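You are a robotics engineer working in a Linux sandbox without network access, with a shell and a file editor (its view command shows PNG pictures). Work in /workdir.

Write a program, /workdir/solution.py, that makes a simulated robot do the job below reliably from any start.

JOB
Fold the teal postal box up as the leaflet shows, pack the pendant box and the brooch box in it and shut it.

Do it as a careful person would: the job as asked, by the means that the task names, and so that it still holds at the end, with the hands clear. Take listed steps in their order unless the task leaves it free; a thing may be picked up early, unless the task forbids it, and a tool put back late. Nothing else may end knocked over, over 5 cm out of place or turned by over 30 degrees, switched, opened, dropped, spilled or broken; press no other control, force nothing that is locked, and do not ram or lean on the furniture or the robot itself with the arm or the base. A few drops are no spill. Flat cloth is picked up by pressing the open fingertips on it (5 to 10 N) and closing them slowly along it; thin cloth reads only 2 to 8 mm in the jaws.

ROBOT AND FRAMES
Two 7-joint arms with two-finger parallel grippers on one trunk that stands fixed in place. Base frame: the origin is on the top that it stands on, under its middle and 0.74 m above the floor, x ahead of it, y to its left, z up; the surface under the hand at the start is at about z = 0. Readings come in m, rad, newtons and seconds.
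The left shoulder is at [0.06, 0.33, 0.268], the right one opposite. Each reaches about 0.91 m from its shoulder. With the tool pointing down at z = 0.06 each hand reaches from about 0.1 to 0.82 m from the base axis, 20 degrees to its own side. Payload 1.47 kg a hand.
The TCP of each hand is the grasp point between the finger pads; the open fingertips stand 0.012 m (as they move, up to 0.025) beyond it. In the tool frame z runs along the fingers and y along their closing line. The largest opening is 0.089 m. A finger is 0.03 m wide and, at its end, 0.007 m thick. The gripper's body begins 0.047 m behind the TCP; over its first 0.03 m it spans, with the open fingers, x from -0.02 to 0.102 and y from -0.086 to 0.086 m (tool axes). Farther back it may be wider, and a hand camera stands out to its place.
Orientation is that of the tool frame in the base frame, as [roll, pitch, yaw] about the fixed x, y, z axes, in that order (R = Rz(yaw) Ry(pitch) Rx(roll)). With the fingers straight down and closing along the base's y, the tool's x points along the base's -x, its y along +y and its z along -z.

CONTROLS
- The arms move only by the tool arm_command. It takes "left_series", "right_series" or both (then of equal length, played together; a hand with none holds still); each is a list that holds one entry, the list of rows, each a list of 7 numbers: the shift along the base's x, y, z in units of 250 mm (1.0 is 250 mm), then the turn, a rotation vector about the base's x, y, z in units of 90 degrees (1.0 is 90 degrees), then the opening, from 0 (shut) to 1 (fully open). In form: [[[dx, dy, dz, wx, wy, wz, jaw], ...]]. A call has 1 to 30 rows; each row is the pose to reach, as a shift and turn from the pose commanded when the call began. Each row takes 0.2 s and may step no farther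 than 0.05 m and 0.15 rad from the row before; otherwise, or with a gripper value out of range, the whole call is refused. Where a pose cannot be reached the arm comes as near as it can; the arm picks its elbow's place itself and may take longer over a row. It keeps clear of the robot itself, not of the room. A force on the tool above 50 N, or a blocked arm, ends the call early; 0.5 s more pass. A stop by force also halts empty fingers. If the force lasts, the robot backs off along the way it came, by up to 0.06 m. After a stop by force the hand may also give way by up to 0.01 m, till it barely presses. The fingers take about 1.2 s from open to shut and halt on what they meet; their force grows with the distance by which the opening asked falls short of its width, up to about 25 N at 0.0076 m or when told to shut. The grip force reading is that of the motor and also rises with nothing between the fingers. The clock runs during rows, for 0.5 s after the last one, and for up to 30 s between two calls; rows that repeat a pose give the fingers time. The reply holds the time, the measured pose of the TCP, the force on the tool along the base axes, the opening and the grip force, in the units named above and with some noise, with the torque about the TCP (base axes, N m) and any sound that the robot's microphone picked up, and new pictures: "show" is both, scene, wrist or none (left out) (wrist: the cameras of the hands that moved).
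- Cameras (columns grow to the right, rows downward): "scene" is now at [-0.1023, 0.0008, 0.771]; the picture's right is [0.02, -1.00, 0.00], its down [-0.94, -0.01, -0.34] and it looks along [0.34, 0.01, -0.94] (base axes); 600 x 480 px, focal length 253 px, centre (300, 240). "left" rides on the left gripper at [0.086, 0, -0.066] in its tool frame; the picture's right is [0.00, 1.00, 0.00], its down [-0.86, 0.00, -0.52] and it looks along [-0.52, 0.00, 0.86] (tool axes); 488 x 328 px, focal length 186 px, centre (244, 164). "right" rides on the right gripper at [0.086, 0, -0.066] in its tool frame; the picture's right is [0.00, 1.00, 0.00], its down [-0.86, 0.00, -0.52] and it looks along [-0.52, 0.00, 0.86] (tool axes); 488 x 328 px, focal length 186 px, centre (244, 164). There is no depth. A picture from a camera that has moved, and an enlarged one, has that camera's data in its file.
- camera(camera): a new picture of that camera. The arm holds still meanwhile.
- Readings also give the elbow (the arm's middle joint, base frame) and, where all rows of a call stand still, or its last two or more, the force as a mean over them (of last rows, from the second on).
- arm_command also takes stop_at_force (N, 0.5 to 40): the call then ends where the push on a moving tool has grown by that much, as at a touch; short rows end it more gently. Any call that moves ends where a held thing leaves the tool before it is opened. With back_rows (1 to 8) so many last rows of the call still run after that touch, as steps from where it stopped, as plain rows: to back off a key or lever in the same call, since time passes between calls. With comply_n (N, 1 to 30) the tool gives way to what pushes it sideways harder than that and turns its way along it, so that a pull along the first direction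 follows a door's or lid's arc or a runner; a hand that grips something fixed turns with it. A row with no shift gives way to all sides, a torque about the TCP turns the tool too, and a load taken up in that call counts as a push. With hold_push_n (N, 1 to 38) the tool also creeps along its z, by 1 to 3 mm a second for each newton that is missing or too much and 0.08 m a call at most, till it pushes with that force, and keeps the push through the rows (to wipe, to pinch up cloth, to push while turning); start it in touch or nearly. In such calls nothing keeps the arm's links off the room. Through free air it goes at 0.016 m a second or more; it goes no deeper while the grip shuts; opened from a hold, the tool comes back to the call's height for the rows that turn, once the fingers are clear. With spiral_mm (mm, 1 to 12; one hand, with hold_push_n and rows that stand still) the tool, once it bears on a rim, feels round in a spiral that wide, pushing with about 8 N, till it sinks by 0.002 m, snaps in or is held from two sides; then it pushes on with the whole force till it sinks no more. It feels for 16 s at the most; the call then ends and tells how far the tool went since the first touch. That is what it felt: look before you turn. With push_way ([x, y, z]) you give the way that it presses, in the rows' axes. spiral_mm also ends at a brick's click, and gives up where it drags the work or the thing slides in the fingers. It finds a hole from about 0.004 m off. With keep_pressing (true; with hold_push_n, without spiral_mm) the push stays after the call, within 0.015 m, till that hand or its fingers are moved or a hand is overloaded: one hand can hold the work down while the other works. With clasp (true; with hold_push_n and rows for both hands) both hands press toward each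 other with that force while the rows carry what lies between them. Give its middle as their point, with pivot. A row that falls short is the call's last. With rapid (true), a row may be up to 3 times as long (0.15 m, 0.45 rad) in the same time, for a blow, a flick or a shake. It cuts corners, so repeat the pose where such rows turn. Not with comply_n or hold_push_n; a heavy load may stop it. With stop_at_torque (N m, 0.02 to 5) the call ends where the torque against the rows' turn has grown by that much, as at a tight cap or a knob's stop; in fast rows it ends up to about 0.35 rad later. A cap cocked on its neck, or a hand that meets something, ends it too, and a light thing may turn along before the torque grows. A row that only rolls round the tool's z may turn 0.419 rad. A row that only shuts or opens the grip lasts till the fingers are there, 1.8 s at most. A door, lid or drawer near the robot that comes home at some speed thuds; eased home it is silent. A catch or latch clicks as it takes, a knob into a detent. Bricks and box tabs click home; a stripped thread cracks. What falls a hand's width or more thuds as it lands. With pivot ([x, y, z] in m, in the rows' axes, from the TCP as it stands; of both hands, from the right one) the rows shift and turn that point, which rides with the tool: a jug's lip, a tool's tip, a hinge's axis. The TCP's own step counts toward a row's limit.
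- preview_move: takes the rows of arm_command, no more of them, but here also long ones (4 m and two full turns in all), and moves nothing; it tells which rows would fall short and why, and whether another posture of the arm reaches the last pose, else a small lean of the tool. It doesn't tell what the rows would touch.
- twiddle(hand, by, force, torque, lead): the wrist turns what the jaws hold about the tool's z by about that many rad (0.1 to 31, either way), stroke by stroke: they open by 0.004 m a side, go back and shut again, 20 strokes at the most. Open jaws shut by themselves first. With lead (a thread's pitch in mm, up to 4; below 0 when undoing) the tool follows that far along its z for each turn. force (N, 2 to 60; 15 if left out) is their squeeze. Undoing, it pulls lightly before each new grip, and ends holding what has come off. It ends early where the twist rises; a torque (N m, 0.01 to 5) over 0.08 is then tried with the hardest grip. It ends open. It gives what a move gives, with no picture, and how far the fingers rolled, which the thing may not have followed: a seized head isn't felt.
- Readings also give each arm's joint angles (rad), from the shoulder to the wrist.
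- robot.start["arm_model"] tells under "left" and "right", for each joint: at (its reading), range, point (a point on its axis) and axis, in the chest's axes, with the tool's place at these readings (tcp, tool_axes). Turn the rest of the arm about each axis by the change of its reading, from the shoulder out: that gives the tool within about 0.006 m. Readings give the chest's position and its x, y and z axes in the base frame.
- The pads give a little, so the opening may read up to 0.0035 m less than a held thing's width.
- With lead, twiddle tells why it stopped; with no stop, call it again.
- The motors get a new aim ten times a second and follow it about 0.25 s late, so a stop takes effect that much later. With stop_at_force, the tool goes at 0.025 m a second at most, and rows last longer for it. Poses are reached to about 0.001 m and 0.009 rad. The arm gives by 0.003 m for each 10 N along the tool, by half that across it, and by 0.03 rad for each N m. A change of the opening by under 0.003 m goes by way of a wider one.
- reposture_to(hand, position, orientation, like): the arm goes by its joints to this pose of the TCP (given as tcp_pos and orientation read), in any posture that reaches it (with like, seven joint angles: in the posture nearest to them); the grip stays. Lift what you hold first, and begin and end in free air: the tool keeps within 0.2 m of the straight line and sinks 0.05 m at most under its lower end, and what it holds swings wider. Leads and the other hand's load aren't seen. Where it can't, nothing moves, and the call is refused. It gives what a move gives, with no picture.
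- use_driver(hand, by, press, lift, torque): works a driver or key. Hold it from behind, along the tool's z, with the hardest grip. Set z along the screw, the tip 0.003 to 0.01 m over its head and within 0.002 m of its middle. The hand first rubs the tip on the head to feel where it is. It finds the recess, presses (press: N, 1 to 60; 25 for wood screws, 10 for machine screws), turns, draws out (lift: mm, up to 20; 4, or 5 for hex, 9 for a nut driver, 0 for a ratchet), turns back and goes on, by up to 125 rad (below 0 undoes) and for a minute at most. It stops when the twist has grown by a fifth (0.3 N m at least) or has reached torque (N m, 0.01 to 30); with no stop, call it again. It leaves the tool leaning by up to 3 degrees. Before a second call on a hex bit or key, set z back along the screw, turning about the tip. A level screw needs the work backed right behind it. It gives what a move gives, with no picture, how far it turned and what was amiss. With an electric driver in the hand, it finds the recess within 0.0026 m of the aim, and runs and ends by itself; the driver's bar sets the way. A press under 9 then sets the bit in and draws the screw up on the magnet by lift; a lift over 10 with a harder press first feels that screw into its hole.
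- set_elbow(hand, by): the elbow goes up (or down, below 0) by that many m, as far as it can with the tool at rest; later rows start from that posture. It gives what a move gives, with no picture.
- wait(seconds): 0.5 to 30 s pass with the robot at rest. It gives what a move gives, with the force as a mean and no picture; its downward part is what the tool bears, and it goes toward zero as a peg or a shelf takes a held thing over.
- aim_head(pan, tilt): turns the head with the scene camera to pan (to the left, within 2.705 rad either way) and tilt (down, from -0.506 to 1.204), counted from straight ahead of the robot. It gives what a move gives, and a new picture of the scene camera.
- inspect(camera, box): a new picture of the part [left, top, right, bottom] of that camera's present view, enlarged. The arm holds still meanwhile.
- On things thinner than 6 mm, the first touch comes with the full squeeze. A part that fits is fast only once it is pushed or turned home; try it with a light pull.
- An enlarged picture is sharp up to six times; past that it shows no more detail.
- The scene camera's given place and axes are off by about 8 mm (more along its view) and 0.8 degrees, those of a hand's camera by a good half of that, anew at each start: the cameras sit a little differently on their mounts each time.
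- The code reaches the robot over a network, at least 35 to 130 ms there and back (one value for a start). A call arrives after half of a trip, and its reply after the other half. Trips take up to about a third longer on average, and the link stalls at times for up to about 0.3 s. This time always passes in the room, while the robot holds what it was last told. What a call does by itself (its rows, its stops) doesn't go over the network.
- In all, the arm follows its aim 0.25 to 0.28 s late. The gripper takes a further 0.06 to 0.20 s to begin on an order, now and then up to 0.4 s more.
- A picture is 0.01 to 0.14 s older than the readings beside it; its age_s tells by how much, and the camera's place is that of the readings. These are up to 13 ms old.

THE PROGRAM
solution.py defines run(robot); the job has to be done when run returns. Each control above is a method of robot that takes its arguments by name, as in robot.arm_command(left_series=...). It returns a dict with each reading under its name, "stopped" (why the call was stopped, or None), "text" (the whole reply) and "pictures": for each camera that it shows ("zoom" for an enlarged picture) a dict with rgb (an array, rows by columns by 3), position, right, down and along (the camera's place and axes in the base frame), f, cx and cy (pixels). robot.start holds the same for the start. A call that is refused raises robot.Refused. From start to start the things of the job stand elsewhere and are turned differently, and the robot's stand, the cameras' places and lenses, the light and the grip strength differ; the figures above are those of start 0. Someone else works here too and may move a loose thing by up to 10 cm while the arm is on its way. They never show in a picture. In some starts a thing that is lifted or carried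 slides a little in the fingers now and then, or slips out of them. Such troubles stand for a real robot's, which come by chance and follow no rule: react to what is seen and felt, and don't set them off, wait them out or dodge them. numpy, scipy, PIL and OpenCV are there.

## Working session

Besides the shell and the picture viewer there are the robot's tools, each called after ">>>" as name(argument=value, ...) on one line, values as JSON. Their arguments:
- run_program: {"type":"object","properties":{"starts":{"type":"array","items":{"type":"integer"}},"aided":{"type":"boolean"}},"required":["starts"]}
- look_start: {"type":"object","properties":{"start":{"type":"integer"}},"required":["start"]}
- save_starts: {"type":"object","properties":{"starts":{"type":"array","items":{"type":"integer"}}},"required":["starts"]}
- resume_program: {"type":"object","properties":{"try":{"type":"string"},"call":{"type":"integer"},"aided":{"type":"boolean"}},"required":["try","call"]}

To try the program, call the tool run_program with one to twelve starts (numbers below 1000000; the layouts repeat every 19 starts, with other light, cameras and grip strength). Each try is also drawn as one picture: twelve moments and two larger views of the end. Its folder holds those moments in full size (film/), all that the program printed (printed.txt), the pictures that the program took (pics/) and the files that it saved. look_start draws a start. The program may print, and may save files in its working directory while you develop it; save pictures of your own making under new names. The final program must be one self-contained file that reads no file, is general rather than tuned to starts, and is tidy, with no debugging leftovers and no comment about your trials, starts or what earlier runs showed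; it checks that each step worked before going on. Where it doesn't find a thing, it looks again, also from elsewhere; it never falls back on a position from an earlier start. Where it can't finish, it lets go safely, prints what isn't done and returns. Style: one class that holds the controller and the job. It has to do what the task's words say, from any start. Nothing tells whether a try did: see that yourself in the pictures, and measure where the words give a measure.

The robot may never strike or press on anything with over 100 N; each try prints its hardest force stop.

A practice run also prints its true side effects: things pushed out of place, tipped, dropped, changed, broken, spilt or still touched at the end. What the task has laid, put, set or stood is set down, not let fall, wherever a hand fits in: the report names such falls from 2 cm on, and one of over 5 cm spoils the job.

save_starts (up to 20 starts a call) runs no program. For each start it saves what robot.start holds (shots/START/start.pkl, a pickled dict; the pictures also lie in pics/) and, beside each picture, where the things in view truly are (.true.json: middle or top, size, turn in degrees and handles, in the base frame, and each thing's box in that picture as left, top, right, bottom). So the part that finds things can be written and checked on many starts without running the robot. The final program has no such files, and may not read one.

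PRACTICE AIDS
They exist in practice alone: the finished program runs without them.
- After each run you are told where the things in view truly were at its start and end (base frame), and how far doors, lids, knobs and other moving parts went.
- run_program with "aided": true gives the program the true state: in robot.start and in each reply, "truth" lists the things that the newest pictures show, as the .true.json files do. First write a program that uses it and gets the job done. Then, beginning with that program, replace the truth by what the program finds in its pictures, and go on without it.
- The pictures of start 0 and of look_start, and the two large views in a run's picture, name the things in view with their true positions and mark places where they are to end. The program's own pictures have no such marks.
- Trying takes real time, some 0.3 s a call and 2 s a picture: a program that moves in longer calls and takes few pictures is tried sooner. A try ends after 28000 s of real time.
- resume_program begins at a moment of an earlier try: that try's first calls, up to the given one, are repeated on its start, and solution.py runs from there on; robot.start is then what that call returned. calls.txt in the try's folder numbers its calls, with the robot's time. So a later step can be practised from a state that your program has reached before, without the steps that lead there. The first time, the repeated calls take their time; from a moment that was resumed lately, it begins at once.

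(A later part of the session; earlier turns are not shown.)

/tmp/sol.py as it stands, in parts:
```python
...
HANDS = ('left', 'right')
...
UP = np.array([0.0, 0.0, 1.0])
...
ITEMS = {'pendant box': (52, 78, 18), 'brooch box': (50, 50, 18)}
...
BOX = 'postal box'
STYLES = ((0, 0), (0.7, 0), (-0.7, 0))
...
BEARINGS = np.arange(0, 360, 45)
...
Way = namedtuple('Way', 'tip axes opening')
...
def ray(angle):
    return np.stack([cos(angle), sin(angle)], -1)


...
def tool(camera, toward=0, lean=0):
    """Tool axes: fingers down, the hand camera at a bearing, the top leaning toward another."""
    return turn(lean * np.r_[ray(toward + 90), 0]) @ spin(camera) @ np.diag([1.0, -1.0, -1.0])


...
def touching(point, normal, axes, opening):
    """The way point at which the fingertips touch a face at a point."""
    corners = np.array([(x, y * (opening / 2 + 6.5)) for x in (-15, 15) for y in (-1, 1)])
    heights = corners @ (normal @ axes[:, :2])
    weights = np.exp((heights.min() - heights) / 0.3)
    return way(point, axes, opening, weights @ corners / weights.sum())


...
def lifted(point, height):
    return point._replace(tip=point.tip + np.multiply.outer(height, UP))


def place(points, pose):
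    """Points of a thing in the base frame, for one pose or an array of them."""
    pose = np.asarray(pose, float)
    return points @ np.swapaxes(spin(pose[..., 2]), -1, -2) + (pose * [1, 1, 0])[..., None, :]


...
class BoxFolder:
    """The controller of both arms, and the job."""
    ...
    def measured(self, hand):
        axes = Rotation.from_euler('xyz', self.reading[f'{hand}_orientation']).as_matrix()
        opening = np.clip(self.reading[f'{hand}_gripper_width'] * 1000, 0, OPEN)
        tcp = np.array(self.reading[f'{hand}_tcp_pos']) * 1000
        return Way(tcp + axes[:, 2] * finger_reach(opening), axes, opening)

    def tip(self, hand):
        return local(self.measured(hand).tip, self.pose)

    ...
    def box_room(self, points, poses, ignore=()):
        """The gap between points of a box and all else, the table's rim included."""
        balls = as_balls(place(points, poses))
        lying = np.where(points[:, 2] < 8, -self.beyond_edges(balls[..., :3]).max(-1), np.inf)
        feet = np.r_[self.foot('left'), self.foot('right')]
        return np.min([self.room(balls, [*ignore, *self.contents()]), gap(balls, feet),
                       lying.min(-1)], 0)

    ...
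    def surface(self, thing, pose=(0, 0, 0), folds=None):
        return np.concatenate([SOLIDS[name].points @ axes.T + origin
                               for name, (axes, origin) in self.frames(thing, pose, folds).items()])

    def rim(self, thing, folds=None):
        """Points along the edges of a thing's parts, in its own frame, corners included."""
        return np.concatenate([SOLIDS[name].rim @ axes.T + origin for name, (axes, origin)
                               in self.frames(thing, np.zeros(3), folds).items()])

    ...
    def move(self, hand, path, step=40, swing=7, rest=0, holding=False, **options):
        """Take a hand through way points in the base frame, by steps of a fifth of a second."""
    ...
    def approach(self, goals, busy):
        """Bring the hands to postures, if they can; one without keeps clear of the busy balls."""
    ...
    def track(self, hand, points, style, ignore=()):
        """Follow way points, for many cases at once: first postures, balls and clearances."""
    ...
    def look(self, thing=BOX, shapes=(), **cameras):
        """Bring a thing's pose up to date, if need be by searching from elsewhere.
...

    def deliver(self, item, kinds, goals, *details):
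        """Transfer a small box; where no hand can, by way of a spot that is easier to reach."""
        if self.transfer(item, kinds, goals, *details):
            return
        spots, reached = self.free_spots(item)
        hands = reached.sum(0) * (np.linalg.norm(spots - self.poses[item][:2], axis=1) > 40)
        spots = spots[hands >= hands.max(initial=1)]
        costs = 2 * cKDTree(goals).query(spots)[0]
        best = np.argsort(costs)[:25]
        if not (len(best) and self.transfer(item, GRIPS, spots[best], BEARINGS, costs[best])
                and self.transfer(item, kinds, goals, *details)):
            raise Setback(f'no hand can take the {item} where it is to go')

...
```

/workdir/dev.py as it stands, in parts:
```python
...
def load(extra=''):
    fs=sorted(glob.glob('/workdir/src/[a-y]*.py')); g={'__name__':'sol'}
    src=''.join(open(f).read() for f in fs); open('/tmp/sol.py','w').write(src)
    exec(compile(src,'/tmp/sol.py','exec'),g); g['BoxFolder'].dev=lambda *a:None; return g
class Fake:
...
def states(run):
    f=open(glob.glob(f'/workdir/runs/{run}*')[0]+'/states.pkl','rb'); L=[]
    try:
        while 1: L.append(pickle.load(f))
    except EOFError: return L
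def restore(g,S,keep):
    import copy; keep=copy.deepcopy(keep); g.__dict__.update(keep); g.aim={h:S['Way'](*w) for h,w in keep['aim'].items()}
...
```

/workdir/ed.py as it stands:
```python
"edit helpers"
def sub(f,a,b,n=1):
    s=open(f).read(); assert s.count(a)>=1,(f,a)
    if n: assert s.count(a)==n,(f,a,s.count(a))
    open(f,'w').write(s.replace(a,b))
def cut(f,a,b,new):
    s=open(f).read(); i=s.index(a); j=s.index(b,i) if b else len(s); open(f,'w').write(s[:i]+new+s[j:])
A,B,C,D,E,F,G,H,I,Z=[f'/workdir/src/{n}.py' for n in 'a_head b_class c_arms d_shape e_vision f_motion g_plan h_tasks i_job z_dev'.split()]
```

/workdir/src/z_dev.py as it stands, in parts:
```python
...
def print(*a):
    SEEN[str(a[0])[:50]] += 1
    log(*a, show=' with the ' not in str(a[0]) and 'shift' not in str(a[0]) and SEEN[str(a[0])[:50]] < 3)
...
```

View /workdir/pics/a.png

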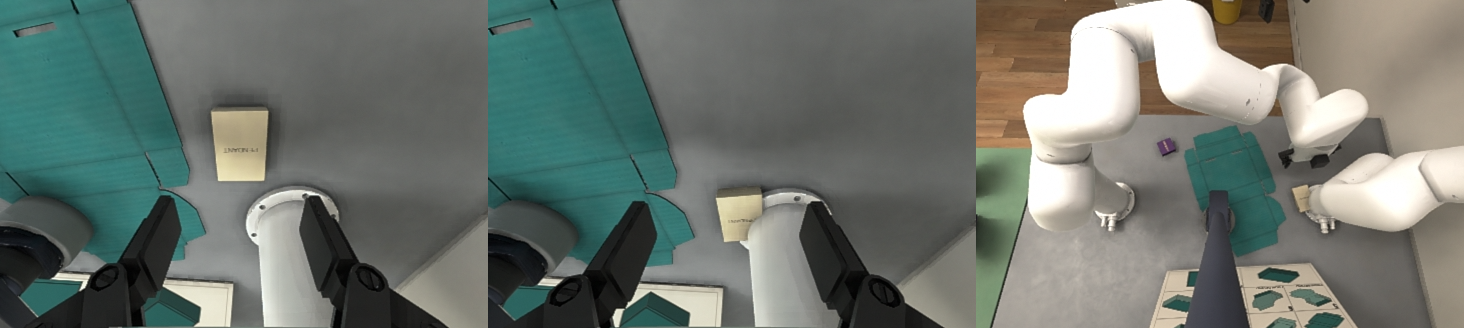

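```bash
cd /workdir && cat mkexp.py && python - <<'EOF'
from ed import *
sub(I,'''    def deliver(self, item, kinds, goals, *details):
''','''    def draw_out(self, item):
        """Press on a small box that no hand can grip, and drag it to where it has more room."""
        start, half = self.poses[item], np.divide(ITEMS[item], (2, 2, 1))
        pulls = 110 * np.c_[ray(BEARINGS), 0 * BEARINGS]
        box = cKDTree(self.surface(BOX, self.pose)[:, :2])
        space = np.minimum(self.box_room(self.rim(item), start + pulls, [item]),
                           box.query((start + pulls)[:, :2])[0] + 20)
        spots = np.array(list(itertools.product((0, -1, 1), (0, -1, 1), [1]))) * (half - (13, 13, 0))
        presses = [touching(spot, UP, tool(camera, camera + behind, lean), 8)
                   for lean in (0, 20, 35, 50) for spot in place(spots, start)
                   for camera in range(0, 360, 30) for behind in (0, 180)]
        tips, axes, _ = map(np.array, zip(*presses))
        for pull, hand, style in itertools.product(pulls[np.argsort(-space)[:3]], HANDS, STYLES):
            path = [Way(tips + share * pull - back * axes[..., 2], axes, 8)
                    for share, back in ((0, 80), (0, 0), (0.5, 0), (1, 0), (1, 80))]
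            first, balls, room = self.track(hand, path, style, [item])
            room = np.minimum(room.min(1), 15)
            for i in np.argsort(-room, kind='stable')[:3]:
                print('   draw', hand, style, pull, room[i], presses[i].tip, presses[i].axes[:, 2], presses[i].axes[:, 0])
                if room[i] > 2 and self.approach({hand: first[i]}, balls[i]):
                    return self.drag(item, hand, [Way(point.tip[i], axes[i], 8) for point in path])

    def drag(self, item, hand, path):
        try:
            self.move(hand, path[:1], rest=2)
            self.move(hand, [lifted(path[1], 3)], 5, stop_at_force=10)
            press = {'hold_push_n': 8, 'push_way': [0, 0, -1]}
            self.move(hand, path[1:2], rest=3, **press)
            self.move(hand, path[2:4], 8, **press)
        finally:
            now = self.measured(hand)
            self.move(hand, [Way(now.tip - 80 * now.axes[:, 2], now.axes, 30)], 15)
            self.look(item)

    def deliver(self, item, kinds, goals, *details):
''')
EOF
cat > t28.py <<'EOF'
from dev import *
S=load(); globals().update({k:v for k,v in S.items() if not k.startswith('__')})
run,count,item=sys.argv[1],int(sys.argv[2]),sys.argv[3]+' box'
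g=BoxFolder(Fake(int(run.split('start')[1])%19))
keep=[k for k,*_ in states(run) if k['count']<=count][-1]; restore(g,S,keep)
print(g.poses); g.approach=lambda *a:False; t=time.time()
g.draw_out(item); print(time.time()-t)
EOF
export OMP_NUM_THREADS=1; python t28.py 075_start26 50 pendant | awk 'NR==1 || NR%3==2'
```

```text
"mkexp.py RUN COUNT EXPFILE: solution.py = src + state at COUNT + experiment(g)"
from dev import *; import base64,zlib
run,count,exp=sys.argv[1],int(sys.argv[2]),sys.argv[3]
keep=[k for k,*_ in states(run) if k['count']<=count][-1]; keep.pop('truth'); keep.pop('reading'); print('state of call',keep['count'])
src=''.join(open(f).read() for f in sorted(glob.glob('/workdir/src/*.py')))
open('/workdir/solution.py','w').write(src+f'''
import base64,zlib
def angles(g,cams=('scene',)):
    T={{t['name'].replace('teal postal box','').strip().replace('lid ','') or BOX:t for c in cams for t in g.robot.camera(camera=c).get('truth') or []}}
    return T
def run(robot):
    class R:
        start=dict(robot.start,**pickle.loads({pickle.dumps({k:Fake(int(run.split('start')[1])%19).start[k] for k in ('arm_model','chest position')})!r}))
        def __getattr__(s,k): return getattr(robot,k)
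    g=BoxFolder(R()); keep=pickle.loads(zlib.decompress({zlib.compress(pickle.dumps(keep))!r}))
    g.__dict__.update(keep); g.aim={{h:Way(*w) for h,w in keep['aim'].items()}}
    experiment(g)
'''+open(exp).read())
{'postal box': array([168.3, -34.7, 108.5]), 'pendant box': array([  72.3, -270. ,  -74.4]), 'brooch box': array([285.2, 187.6,  26.8])}
   draw left (0, 0) [77.8 77.8  0. ] -inf [  72.3 -270.    18. ] [ 0.  0. -1.] [1. 0. 0.]
   draw left (0.7, 0) [77.8 77.8  0. ] -inf [  72.3 -270.    18. ] [ 0.  0. -1.] [1. 0. 0.]
   draw left (-0.7, 0) [77.8 77.8  0. ] -inf [  72.3 -270.    18. ] [ 0.  0. -1.] [1. 0. 0.]
   draw right (0, 0) [77.8 77.8  0. ] -inf [  72.3 -270.    18. ] [ 0.  0. -1.] [1. 0. 0.]
   draw right (0.7, 0) [77.8 77.8  0. ] -inf [  72.3 -270.    18. ] [ 0.  0. -1.] [1. 0. 0.]
   draw right (-0.7, 0) [77.8 77.8  0. ] -inf [  72.3 -270.    18. ] [ 0.  0. -1.] [1. 0. 0.]
   draw left (0, 0) [-77.8  77.8   0. ] -inf [  72.3 -270.    18. ] [ 0.  0. -1.] [1. 0. 0.]
   draw left (0.7, 0) [-77.8  77.8   0. ] -inf [  72.3 -270.    18. ] [ 0.  0. -1.] [1. 0. 0.]
   draw left (-0.7, 0) [-77.8  77.8   0. ] -inf [  72.3 -270.    18. ] [ 0.  0. -1.] [1. 0. 0.]
   draw right (0, 0) [-77.8  77.8   0. ] -inf [  72.3 -270.    18. ] [ 0.  0. -1.] [1. 0. 0.]
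   draw right (0.7, 0) [-77.8  77.8   0. ] -inf [  72.3 -270.    18. ] [ 0.  0. -1.] [1. 0. 0.]
   draw right (-0.7, 0) [-77.8  77.8   0. ] -inf [  72.3 -270.    18. ] [ 0.  0. -1.] [1. 0. 0.]
   draw left (0, 0) [110.   0.   0.] -inf [  72.3 -270.    18. ] [ 0.  0. -1.] [1. 0. 0.]
   draw left (0.7, 0) [110.   0.   0.] -inf [  72.3 -270.    18. ] [ 0.  0. -1.] [1. 0. 0.]
   draw left (-0.7, 0) [110.   0.   0.] -inf [  72.3 -270.    18. ] [ 0.  0. -1.] [1. 0. 0.]
   draw right (0, 0) [110.   0.   0.] -inf [  72.3 -270.    18. ] [ 0.  0. -1.] [1. 0. 0.]
   draw right (0.7, 0) [110.   0.   0.] -inf [  72.3 -270.    18. ] [ 0.  0. -1.] [1. 0. 0.]
   draw right (-0.7, 0) [110.   0.   0.] -inf [  72.3 -270.    18. ] [ 0.  0. -1.] [1. 0. 0.]
1.0792262554168701
```

```bash
cd /workdir && ls && wc -l src/*.py
```

```text
all20.sh
all23.sh
all27.sh
chk.py
dev.py
dims.py
ed.py
exp.py
exp_a.py
exp_all.py
exp_b.py
exp_close.py
exp_front.py
exp_guard.py
exp_guard2.py
exp_lid.py
exp_lock.py
exp_prev.py
exp_shut.py
gv.py
hack1.py
kin.py
kin_test.py
lib0.py
lib1.py
lib2.py
locks.py
mk.sh
mk2.sh
mkexp.py
model.py
mosaic.py
old
outline.py
pic.py
pics
pv.py
runs
shots
solution.py
src
start0
t1.py
t10.py
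t11.py
t12.py
t13.py
t14.py
t15.py
t2.py
t20.py
t21.py
t22.py
t23.py
t24.py
t25.py
t26.py
t27.py
t28.py
t3.py
t4.py
t5.py
t5b.py
t6.py
t7.py
t8.py
t9.py
tile.py
topview.py
vr.py
worlds.pkl
   249 src/a_head.py
    39 src/b_class.py
   166 src/c_arms.py
    61 src/d_shape.py
   341 src/e_vision.py
   187 src/f_motion.py
   132 src/g_plan.py
   444 src/h_tasks.py
   445 src/i_job.py
    81 src/z_dev.py
  2145 total
```

```bash
cd /workdir && cat src/a_head.py src/b_class.py src/c_arms.py
```

```text
"""Fold the teal postal box, pack the pendant box and the brooch box in it and shut it.

Lengths are in mm and angles in degrees; only joint angles are in rad. The box frame has its
origin under the middle of the box's floor, with u to the right, v toward the lid and z up. A
pose on the table is (x, y, yaw). A way point gives the middle between the fingertips, the
tool's axes and the opening.
"""
import itertools
import re
from collections import Counter, namedtuple
from functools import partial
from operator import attrgetter

import cv2
import numpy as np
from scipy import ndimage, optimize, sparse
from scipy.sparse.csgraph import dijkstra
from scipy.spatial import cKDTree
from scipy.spatial.transform import Rotation

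HANDS = ('left', 'right')
OTHER = {'left': 'right', 'right': 'left'}
SIDE = {'left': -1, 'right': 1}
OPEN = 89.0
UP = np.array([0.0, 0.0, 1.0])

TABLE = (1200, 800)
LEAFLET = (420, 193, 265, 134)  # width, depth, height, run of the sloping sheet
DRAWINGS = [(-101, 50, 70), (101, 50, 70),  # on the sheet: across, up and half the width
            *itertools.product((-148, -49, 49, 148), (143, 230), [50])]
ITEMS = {'pendant box': (52, 78, 18), 'brooch box': (50, 50, 18)}
CARD = 3.0
MAST_SLANT = -0.275
SHYNESS = 10  # the robot refuses to swing an arm closer than this to the other
SLOTS = -20  # a hand that presses on the floor ahead of this v may catch in the tabs' slots
BOX = 'postal box'
STYLES = ((0, 0), (0.7, 0), (-0.7, 0))

# Grips on a small box, the best first: the lean, whether lengthwise, and how far off its middle
GRIPS = ((0, 0, 0), (0, 1, 0), (25, 0, 0), (25, 1, 5), (25, 0, 18), (40, 0, 10), (40, 1, 5))
BEARINGS = np.arange(0, 360, 45)

# The creases that the inner wall's tabs hold fast
LOCKED = {'front wall': 89.5, 'wall top': 83, 'inner wall': 96.5,
          **{f'{name} {part}': 89.5 for name in SIDE for part in ('side', 'front ear')}}

Way = namedtuple('Way', 'tip axes opening')
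Panel = namedtuple('Panel', 'parent hinge outward outline')
Solid = namedtuple('Solid', 'planes cut edges rim points')
View = namedtuple('View', 'camera position axes f centre shape colours hidden')
Option = namedtuple('Option', 'hold path act')
Task = namedtuple('Task', 'name options shapes done')
Fit = namedtuple('Fit', 'quality pose shape')
Errand = namedtuple('Errand', 'score hand posture balls grip width poses')
Plan = namedtuple('Plan', 'option hand postures balls')
QUALITY = attrgetter('quality')


def cos(angle):
    return np.cos(np.radians(angle))


def sin(angle):
    return np.sin(np.radians(angle))


def ray(angle):
    return np.stack([cos(angle), sin(angle)], -1)


def turn(vector):
    """The rotation matrix of a rotation vector in degrees."""
    return Rotation.from_rotvec(np.radians(vector)).as_matrix()


def turn_between(first, second):
    """The rotation vector, in degrees, that takes the first axes to the second."""
    return np.degrees(Rotation.from_matrix(second @ np.swapaxes(first, -1, -2)).as_rotvec())


def spin(yaw):
    return turn(np.multiply.outer(yaw, UP))


def wrap(angle, period=360):
    return (angle + period / 2) % period - period / 2


def tool(camera, toward=0, lean=0):
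    """Tool axes: fingers down, the hand camera at a bearing, the top leaning toward another."""
    return turn(lean * np.r_[ray(toward + 90), 0]) @ spin(camera) @ np.diag([1.0, -1.0, -1.0])


def way(point, axes, opening, corner=(0, 0)):
    """The way point that puts a corner (tool x, y) of the fingertips' plane on a point."""
    return Way(np.asarray(point, float) - axes[:, :2] @ corner, axes, opening)


def touching(point, normal, axes, opening):
    """The way point at which the fingertips touch a face at a point."""
    corners = np.array([(x, y * (opening / 2 + 6.5)) for x in (-15, 15) for y in (-1, 1)])
    heights = corners @ (normal @ axes[:, :2])
    weights = np.exp((heights.min() - heights) / 0.3)
    return way(point, axes, opening, weights @ corners / weights.sum())


def raised(point, height):
    return point._replace(tip=point.tip * [1, 1, 0] + height * UP)


def lifted(point, height):
    return point._replace(tip=point.tip + np.multiply.outer(height, UP))


def place(points, pose):
    """Points of a thing in the base frame, for one pose or an array of them."""
    pose = np.asarray(pose, float)
    return points @ np.swapaxes(spin(pose[..., 2]), -1, -2) + (pose * [1, 1, 0])[..., None, :]


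def local(points, pose):
    return (points - [pose[0], pose[1], 0]) @ spin(pose[2])


def placed(point, pose):
    return Way(place(point.tip[None], pose)[..., 0, :], spin(pose[..., 2]) @ point.axes,
               point.opening)


def between(first, second, share):
    return Way(first.tip + share * (second.tip - first.tip),
               turn(share * turn_between(first.axes, second.axes)) @ first.axes,
               first.opening + share * (second.opening - first.opening))


def spaced(path, step, swing):
    """A path with way points put in, so that none is over a step or a swing from the last."""
    points = [path[0]]
    for first, second in zip(path, path[1:]):
        count = int(max(np.linalg.norm(second.tip - first.tip) / step,
                        np.linalg.norm(turn_between(first.axes, second.axes)) / swing) - 1e-6) + 1
        points += [between(first, second, (i + 1) / count) for i in range(count)]
    return points


def pose_change(first, second):
    return np.concatenate([(second - first)[..., :2], wrap(second - first)[..., 2:]], -1)


def pose_distance(first, second):
    return np.linalg.norm(pose_change(first, second) * [1, 1, 3], axis=-1)


def finger_reach(opening):
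    """How far the fingertips stand beyond the TCP; they swing on 55 mm links."""
    return np.sqrt(55 ** 2 - (opening / 2 - 9.035) ** 2) - 30.04


def block_distance(points, middle, half):
    beyond = np.abs(points - middle) - half
    return np.linalg.norm(np.maximum(beyond, 0), axis=-1) + np.minimum(beyond.max(-1), 0)


def gap(first, second):
    """The least gap between two sets of balls (x, y, z, radius)."""
    first, second = np.float32(first), np.swapaxes(np.float32(second), -1, -2)
    squares = ((first[..., :3] ** 2).sum(-1, keepdims=True) - 2 * first[..., :3] @ second[..., :3, :]
               + (second[..., :3, :] ** 2).sum(-2, keepdims=True))
    return ((np.sqrt(np.abs(squares)) - second[..., 3:, :]).min(-1) - first[..., 3]).min(-1)


def thinned(points, cell):
    """One of the points from each cell of a grid, the outermost."""
    points = points[np.argsort(-np.linalg.norm(points, axis=1))]
    return points[np.sort(np.unique(points // cell, axis=0, return_index=True)[1])]


def as_balls(points):
    return np.concatenate([points, np.zeros_like(points[..., :1])], -1)


def blank():
    """The panels of the flat blank, each with the crease that joins it to its parent."""
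    def mirrored(half):
        return half + [(-u, v) for u, v in half[::-1]]

    panels = {
        'floor': Panel(None, (0, 64), 270, mirrored([(86.5, -64), (86.5, 64)])),
        'front wall': Panel('floor', (0, -64), 270, mirrored([(87.5, -64), (87.5, -109.2)])),
        'wall top': Panel('front wall', (0, -109.2), 270,
                          mirrored([(86, -109.2), (86, -115.7)])),
        'inner wall': Panel('wall top', (0, -115.7), 270,
                            mirrored([(83.5, -115.7), (81, -158.5)])),
        'back wall': Panel('floor', (0, 64), 90, mirrored([(86, 64), (86, 109.3)])),
        'lid': Panel('back wall', (0, 109.3), 90, mirrored([(82, 109.3), (82, 227)])),
        'flap': Panel('lid', (0, 227), 90, mirrored([(76, 227), (65.5, 264)]))}
    for name, s in SIDE.items():
        side, outward = f'{name} side', 90 - 90 * s
        panels[side] = Panel('floor', (86.5 * s, 0), outward, [
            (u * s, v) for u, v in [(86.5, -61), (131, -61), (131, 61), (86.5, 61)]])
        for ear, t, tip in (('front', -1, 119), ('back', 1, 113)):
            panels[f'{name} {ear} ear'] = Panel(side, (109 * s, 61 * t), 180 - 90 * t, [
                (u * s, v * t) for u, v in
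                [(89.5, 61), (129.5, 61), (129.5, tip - 20), (120.5, tip), (89.5, tip)]])
        panels[f'{name} wing'] = Panel('lid', (82 * s, 181), outward, [
            (u * s, v) for u, v in
            [(82, 115), (94, 120), (104, 130), (118.5, 156), (118.5, 206), (82, 220)]])
    return panels


def solid(outline, height, creases=()):
    """A convex prism: its planes, which of them show cut card, and samples of its shape."""
    corners = np.array(outline, float)
    planes, cut, edges, rim = [(0, 0, 1, height), (0, 0, -1, 0)], [False, False], [], []
    for first, second in zip(corners, np.roll(corners, -1, 0)):
        length = np.linalg.norm(second - first)
        along = (second - first) / length
        normal = np.array([along[1], -along[0]])
        normal *= np.sign(normal @ (first - corners.mean(0)))
        planes.append((*normal, 0, normal @ first))
        cut.append(bool(creases) and not any(
            np.abs((np.array([first, second]) - hinge) @ ray(outward)).max() < 0.1
            for hinge, outward in creases))
        count = int(length / 4) + 1
        edges += [(*(first + along * length * (i + 0.5) / count), z, *along, 0)
                  for i in range(count) for z in (0, height)]
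        rim += [(*point, height)
                for point in np.linspace(first, second, int(length / 40) + 1, endpoint=False)]
    low, high = corners.min(0), corners.max(0)
    grid = np.array(list(itertools.product(
        *(np.linspace(a + 1, b - 1, int((b - a) / 18) + 2) for a, b in zip(low, high)), [height])))
    planes = np.array(planes, float)
    inside = (grid @ planes[:, :3].T <= planes[:, 3]).all(1)
    return Solid(planes, np.array(cut), np.array(edges), np.array(rim), grid[inside])


PANELS = blank()
SOLIDS = {name: solid(panel.outline, CARD, [(other.hinge, other.outward)
                                            for other in PANELS.values()
                                            if other is panel or other.parent == name])
          for name, panel in PANELS.items()}
SOLIDS.update({name: solid([(a / 2, b / 2), (-a / 2, b / 2), (-a / 2, -b / 2), (a / 2, -b / 2)], c)
               for name, (a, b, c) in ITEMS.items()})


class Setback(Exception):
    """A step didn't go as planned."""


class BoxFolder:
    """The controller of both arms, and the job."""

    def __init__(self, robot):
        self.robot = robot
        self.reading = robot.start
        self.arms = {hand: self.read_arm(hand) for hand in HANDS}
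        self.aim = {hand: self.measured(hand) for hand in HANDS}
        self.mounts = {camera: np.zeros(6) for camera in ('scene', *HANDS)}
        self.greys = {camera: (np.zeros(2), 120) for camera in self.mounts}
        self.table = np.array([100.0, 0.0, 90.0])
        self.edge_heights = np.zeros(4)
        self.leaflet = None
        self.poses = dict.fromkeys([BOX, *ITEMS])
        self.folds = dict.fromkeys([*PANELS, 'reared'], 0.0)
        self.barred = {hand: [] for hand in HANDS}
        self.bad_places = []
        self.tries = Counter()
        self.stops = {hand: self.free_postures(hand) for hand in HANDS}

    @property
    def pose(self):
        return self.poses[BOX]

    def joints(self, hand):
        return np.array([self.reading[f'{hand}_joint angles']])

    def measured(self, hand):
        axes = Rotation.from_euler('xyz', self.reading[f'{hand}_orientation']).as_matrix()
        opening = np.clip(self.reading[f'{hand}_gripper_width'] * 1000, 0, OPEN)
        tcp = np.array(self.reading[f'{hand}_tcp_pos']) * 1000
        return Way(tcp + axes[:, 2] * finger_reach(opening), axes, opening)

    def tip(self, hand):
        return local(self.measured(hand).tip, self.pose)

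    def force(self, hand):
        return self.reading[f'{hand}_force'] @ spin(self.pose[2])

    # Arms and clearances

    def read_arm(self, hand):
        model, chest = self.robot.start['arm_model'][hand], self.robot.start['chest position']
        points = (np.array(model['point']) + chest) * 1000
        axes = np.array(model['axis'])
        axes /= np.linalg.norm(axes, axis=1, keepdims=True)
        twists = np.zeros((7, 4, 4))
        twists[:, :3, :3] = np.cross(np.eye(3), axes[:, None])
        twists[:, :3, 3] = np.cross(points, axes)
        end = np.eye(4)
        end[:3, :3] = Rotation.from_matrix(np.transpose(model['tool_axes'])).as_matrix()
        end[:3, 3] = (np.array(model['tcp']) + chest) * 1000
        return {'points': points, 'axes': axes, 'twists': twists, 'end': end,
                'at': np.array(model['at']), 'range': np.array(model['range'])}

    def links(self, hand, joints):
        """Points and directions of the joints' axes, the TCP and the tool's axes."""
        arm, frame, points, axes = self.arms[hand], np.eye(4), [], []
        for i, twist in enumerate(arm['twists']):
            angle = (joints[:, i] - arm['at'][i])[:, None, None]
            frame = frame @ (np.eye(4) + np.sin(angle) * twist
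                             + (1 - np.cos(angle)) * (twist @ twist))
            points.append(frame[:, :3, :3] @ arm['points'][i] + frame[:, :3, 3])
            axes.append(frame[:, :3, :3] @ arm['axes'][i])
        frame = frame @ arm['end']
        return np.stack(points, 1), np.stack(axes, 1), frame[:, :3, 3], frame[:, :3, :3]

    @staticmethod
    def jacobian(points, axes, tcp):
        """How fast each joint shifts (in m) and turns (in rad) the tool."""
        return np.concatenate([np.cross(axes, tcp[:, None] - points) / 1000, axes], 2)

    def follow(self, hand, joints, point, rounds=3, free=np.ones(7)):
        """Joint angles at a way point, by least joint motion, as the robot itself moves."""
        tcp = point.tip - point.axes[..., 2] * finger_reach(point.opening)
        for done in range(rounds + 1):
            points, axes, at, now = self.links(hand, joints)
            miss = np.c_[(tcp - at) / 1000, np.radians(turn_between(now, point.axes))]
            if done == rounds or np.abs(miss).max() < 3e-4:
                break
            rates = self.jacobian(points, axes, at) * free[:, None]
            square = np.swapaxes(rates, 1, 2) @ rates + 1e-5 * np.eye(6)
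            step = (rates @ np.linalg.solve(square, miss[..., None]))[..., 0]
            joints = joints + step * np.minimum(1, 0.4 / np.abs(step).max(1, keepdims=True))
        return joints, np.abs(miss).max(1) < 4e-3

    def posture(self, hand, point, style=(0, 0)):
        """Joint angles at a way point; style is the elbow's swivel and the forearm's roll."""
        tip, axes = np.reshape(point.tip, (-1, 3)), np.reshape(point.axes, (-1, 3, 3))
        out = tip - 270 * axes[:, :, 2] - self.arms[hand]['points'][0]
        bearing = np.arctan2(out[:, 1], out[:, 0])
        far = np.hypot(out[:, 0], out[:, 1])
        joints = np.zeros((len(tip), 7))
        joints[:, 0] = SIDE[hand] * bearing - style[0]
        joints[:, 1] = np.interp(far, (200, 700), (-0.4, 0.8))
        joints[:, 2], joints[:, 4] = style
        joints[:, 3] = np.interp(far, (200, 700), (2.9, 1.4))
        joints[:, 5] = np.interp(far, (200, 700), (0.6, 1.0))
        camera = np.arctan2(axes[:, 1, 0], axes[:, 0, 0])
        joints[:, 6] = SIDE[hand] * (bearing - camera) + style[1]
        joints, found = self.follow(hand, joints, Way(tip, axes, point.opening), 12,
                                    np.arange(7) != 2)
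        joints[:, ::2] = wrap(joints[:, ::2], 2 * np.pi)
        return joints, found

    def joint_room(self, hand, joints):
        """What is left, in rad, before a joint limit or a stretched, singular or barred posture."""
        low, high = self.arms[hand]['range'].T
        room = np.minimum(joints - low, high - joints)
        room[:, 3] = 2 * np.minimum(room[:, 3], joints[:, 3] - 0.82)
        rates = self.jacobian(*self.links(hand, joints)[:3])
        weakest = np.sqrt(np.abs(np.linalg.eigvalsh(np.swapaxes(rates, 1, 2) @ rates)[:, 0]))
        return np.min([room.min(1), 5 * (weakest - 0.015),
                       *(np.abs(joints - barred).max(1) - 0.15 for barred in self.barred[hand])], 0)

    @staticmethod
    def hand_balls(point):
        """Balls that fill the gripper; the first four are the fingers."""
        half, back = point.opening / 2, finger_reach(point.opening)
        balls = [(0, s * (half + 4), -z, 15) for z in (12, 34) for s in (-1, 1)]
        balls += [(0, s * (half + 24), -54, 18) for s in (-1, 1)]
        balls += [(0, s * (half / 2 + 32), -back - 55, 20) for s in (-1, 1)]
        balls += [(x, y, z - back, r) for x, y, z, r in (
            (1, -24, -73, 28), (1, 24, -73, 28), (1, -22, -102, 30), (1, 22, -102, 30),
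            (0, 0, -132, 42), (0, 0, -172, 42), (0, 0, -212, 43), (0, 0, -254, 44),
            (-42, 0, -93, 21), (-42, 0, -110, 21), (88, 0, -83, 27), (54, 0, -108, 20))]
        balls = np.array(balls, float)
        middles = balls[:, :3] @ np.swapaxes(point.axes, -1, -2) + point.tip[..., None, :]
        return np.concatenate([middles, balls[:, 3:] + 0 * middles[..., :1]], -1)

    @staticmethod
    def arm_balls(hand, points, axes):
        """Seventeen balls that fill the arm; the first five are its foot and shoulder."""
        shoulder, upper, elbow, wrist = (points[:, i] for i in (1, 2, 3, 4))
        hump, along = -SIDE[hand] * axes, SIDE[hand] * axes[:, 4]
        balls = [(shoulder - UP * z, r) for z, r in ((245, 62), (170, 52), (90, 54), (0, 58))]
        balls += [(shoulder - 85 * hump[:, 1], 56),
                  (0.7 * shoulder + 0.3 * upper - 75 * hump[:, 1], 58),
                  (0.5 * shoulder + 0.5 * upper - 25 * hump[:, 1], 58), (0.2 * shoulder + 0.8 * upper, 52),
                  (elbow, 56), (elbow + 75 * hump[:, 3], 60),
                  (wrist - 270 * along + 35 * hump[:, 3], 58)]
        balls += [(wrist - d * along, 46) for d in (210, 160, 110)]
        balls += [(wrist - 60 * along + 35 * hump[:, 5], 44), (wrist + 55 * hump[:, 5], 42),
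                  (wrist, 42)]
        return np.stack([np.c_[middle, np.full(len(points), r)] for middle, r in balls], 1)

    def balls(self, hand, joints, opening):
        """Balls that fill an arm and its gripper, for each set of joint angles."""
        points, axes, tcp, now = self.links(hand, joints)
        point = Way(tcp + now[..., 2] * finger_reach(opening), now, opening)
        return np.concatenate([self.arm_balls(hand, points, axes), self.hand_balls(point)], 1)

    def balls_now(self, hand):
        return self.balls(hand, self.joints(hand), self.measured(hand).opening)[0]

    def leaflet_distance(self, points):
        width, depth, height, run = LEAFLET
        a, b, z = np.moveaxis(local(points, self.leaflet), -1, 0)
        front = (z * run - b * height) / np.hypot(run, height)
        beyond = np.stack([np.abs(a) - width / 2, np.max([front, b - depth, z - height], 0)])
        return np.linalg.norm(np.maximum(beyond, 0), axis=0) + np.minimum(beyond.max(0), 0)

    def beyond_edges(self, points):
        """How far points lie beyond the table's four edges."""
        a, b, _ = np.moveaxis(local(points, self.table), -1, 0)
        return np.stack([a, b, -a, -b], -1) - np.tile(TABLE, 2) / 2

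    def room(self, balls, ignore=()):
        """The gap between balls and the walls, the leaflet, the mast and the small boxes."""
        points = balls[..., :3]
        x, y, z = np.moveaxis(points, -1, 0)
        over_edges = np.maximum(-self.beyond_edges(points), z[..., None] - self.edge_heights)
        mast = np.min([np.hypot(x - MAST_SLANT * np.maximum(z - 120, 0), y) - 22,
                       np.maximum(np.hypot(x, y) - 52, z - 100),
                       block_distance(points, (-20, 0, 105), (92, 26, 17))], 0)
        flat = z + balls[..., 3] < CARD + 1  # flat card slides under the mast's foot
        distances = [over_edges.min(-1) - 8, np.where(flat, np.inf, mast)]
        if self.leaflet is not None:
            distances.append(self.leaflet_distance(points) - 6)
        distances += [block_distance(local(points, self.poses[item]), 0, np.divide(size, (2, 2, 1)))
                      for item, size in ITEMS.items()
                      if item not in ignore and self.poses[item] is not None]
        return (np.min(distances, 0) - balls[..., 3]).min(-1)

    def foot(self, hand):
        return np.array([(*self.arms[hand]['points'][0, :2], z, r)
                         for z, r in ((5, 68), (60, 54), (120, 52), (180, 54), (268, 58))])

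    def clearance(self, hand, balls, ignore=()):
        """The gap between an arm and all that stands still, but for the postal box."""
        wrist_down, fingers, palm = balls[..., 14:, :], balls[..., 17:21, :], balls[..., 21:, :]
        foot = self.foot(OTHER[hand])
        return np.min([self.room(balls[..., 4:, :], ignore),
                       gap(wrist_down, balls[..., :7, :]) - 12,
                       gap(balls[..., 7:, :], foot) - 8, gap(fingers, foot) - 36,
                       gap(palm, foot) - 22, (palm[..., 2] - palm[..., 3]).min(-1) + 15], 0)

    def box_room(self, points, poses, ignore=()):
        """The gap between points of a box and all else, the table's rim included."""
        balls = as_balls(place(points, poses))
        lying = np.where(points[:, 2] < 8, -self.beyond_edges(balls[..., :3]).max(-1), np.inf)
        feet = np.r_[self.foot('left'), self.foot('right')]
        return np.min([self.room(balls, [*ignore, *self.contents()]), gap(balls, feet),
                       lying.min(-1)], 0)
```

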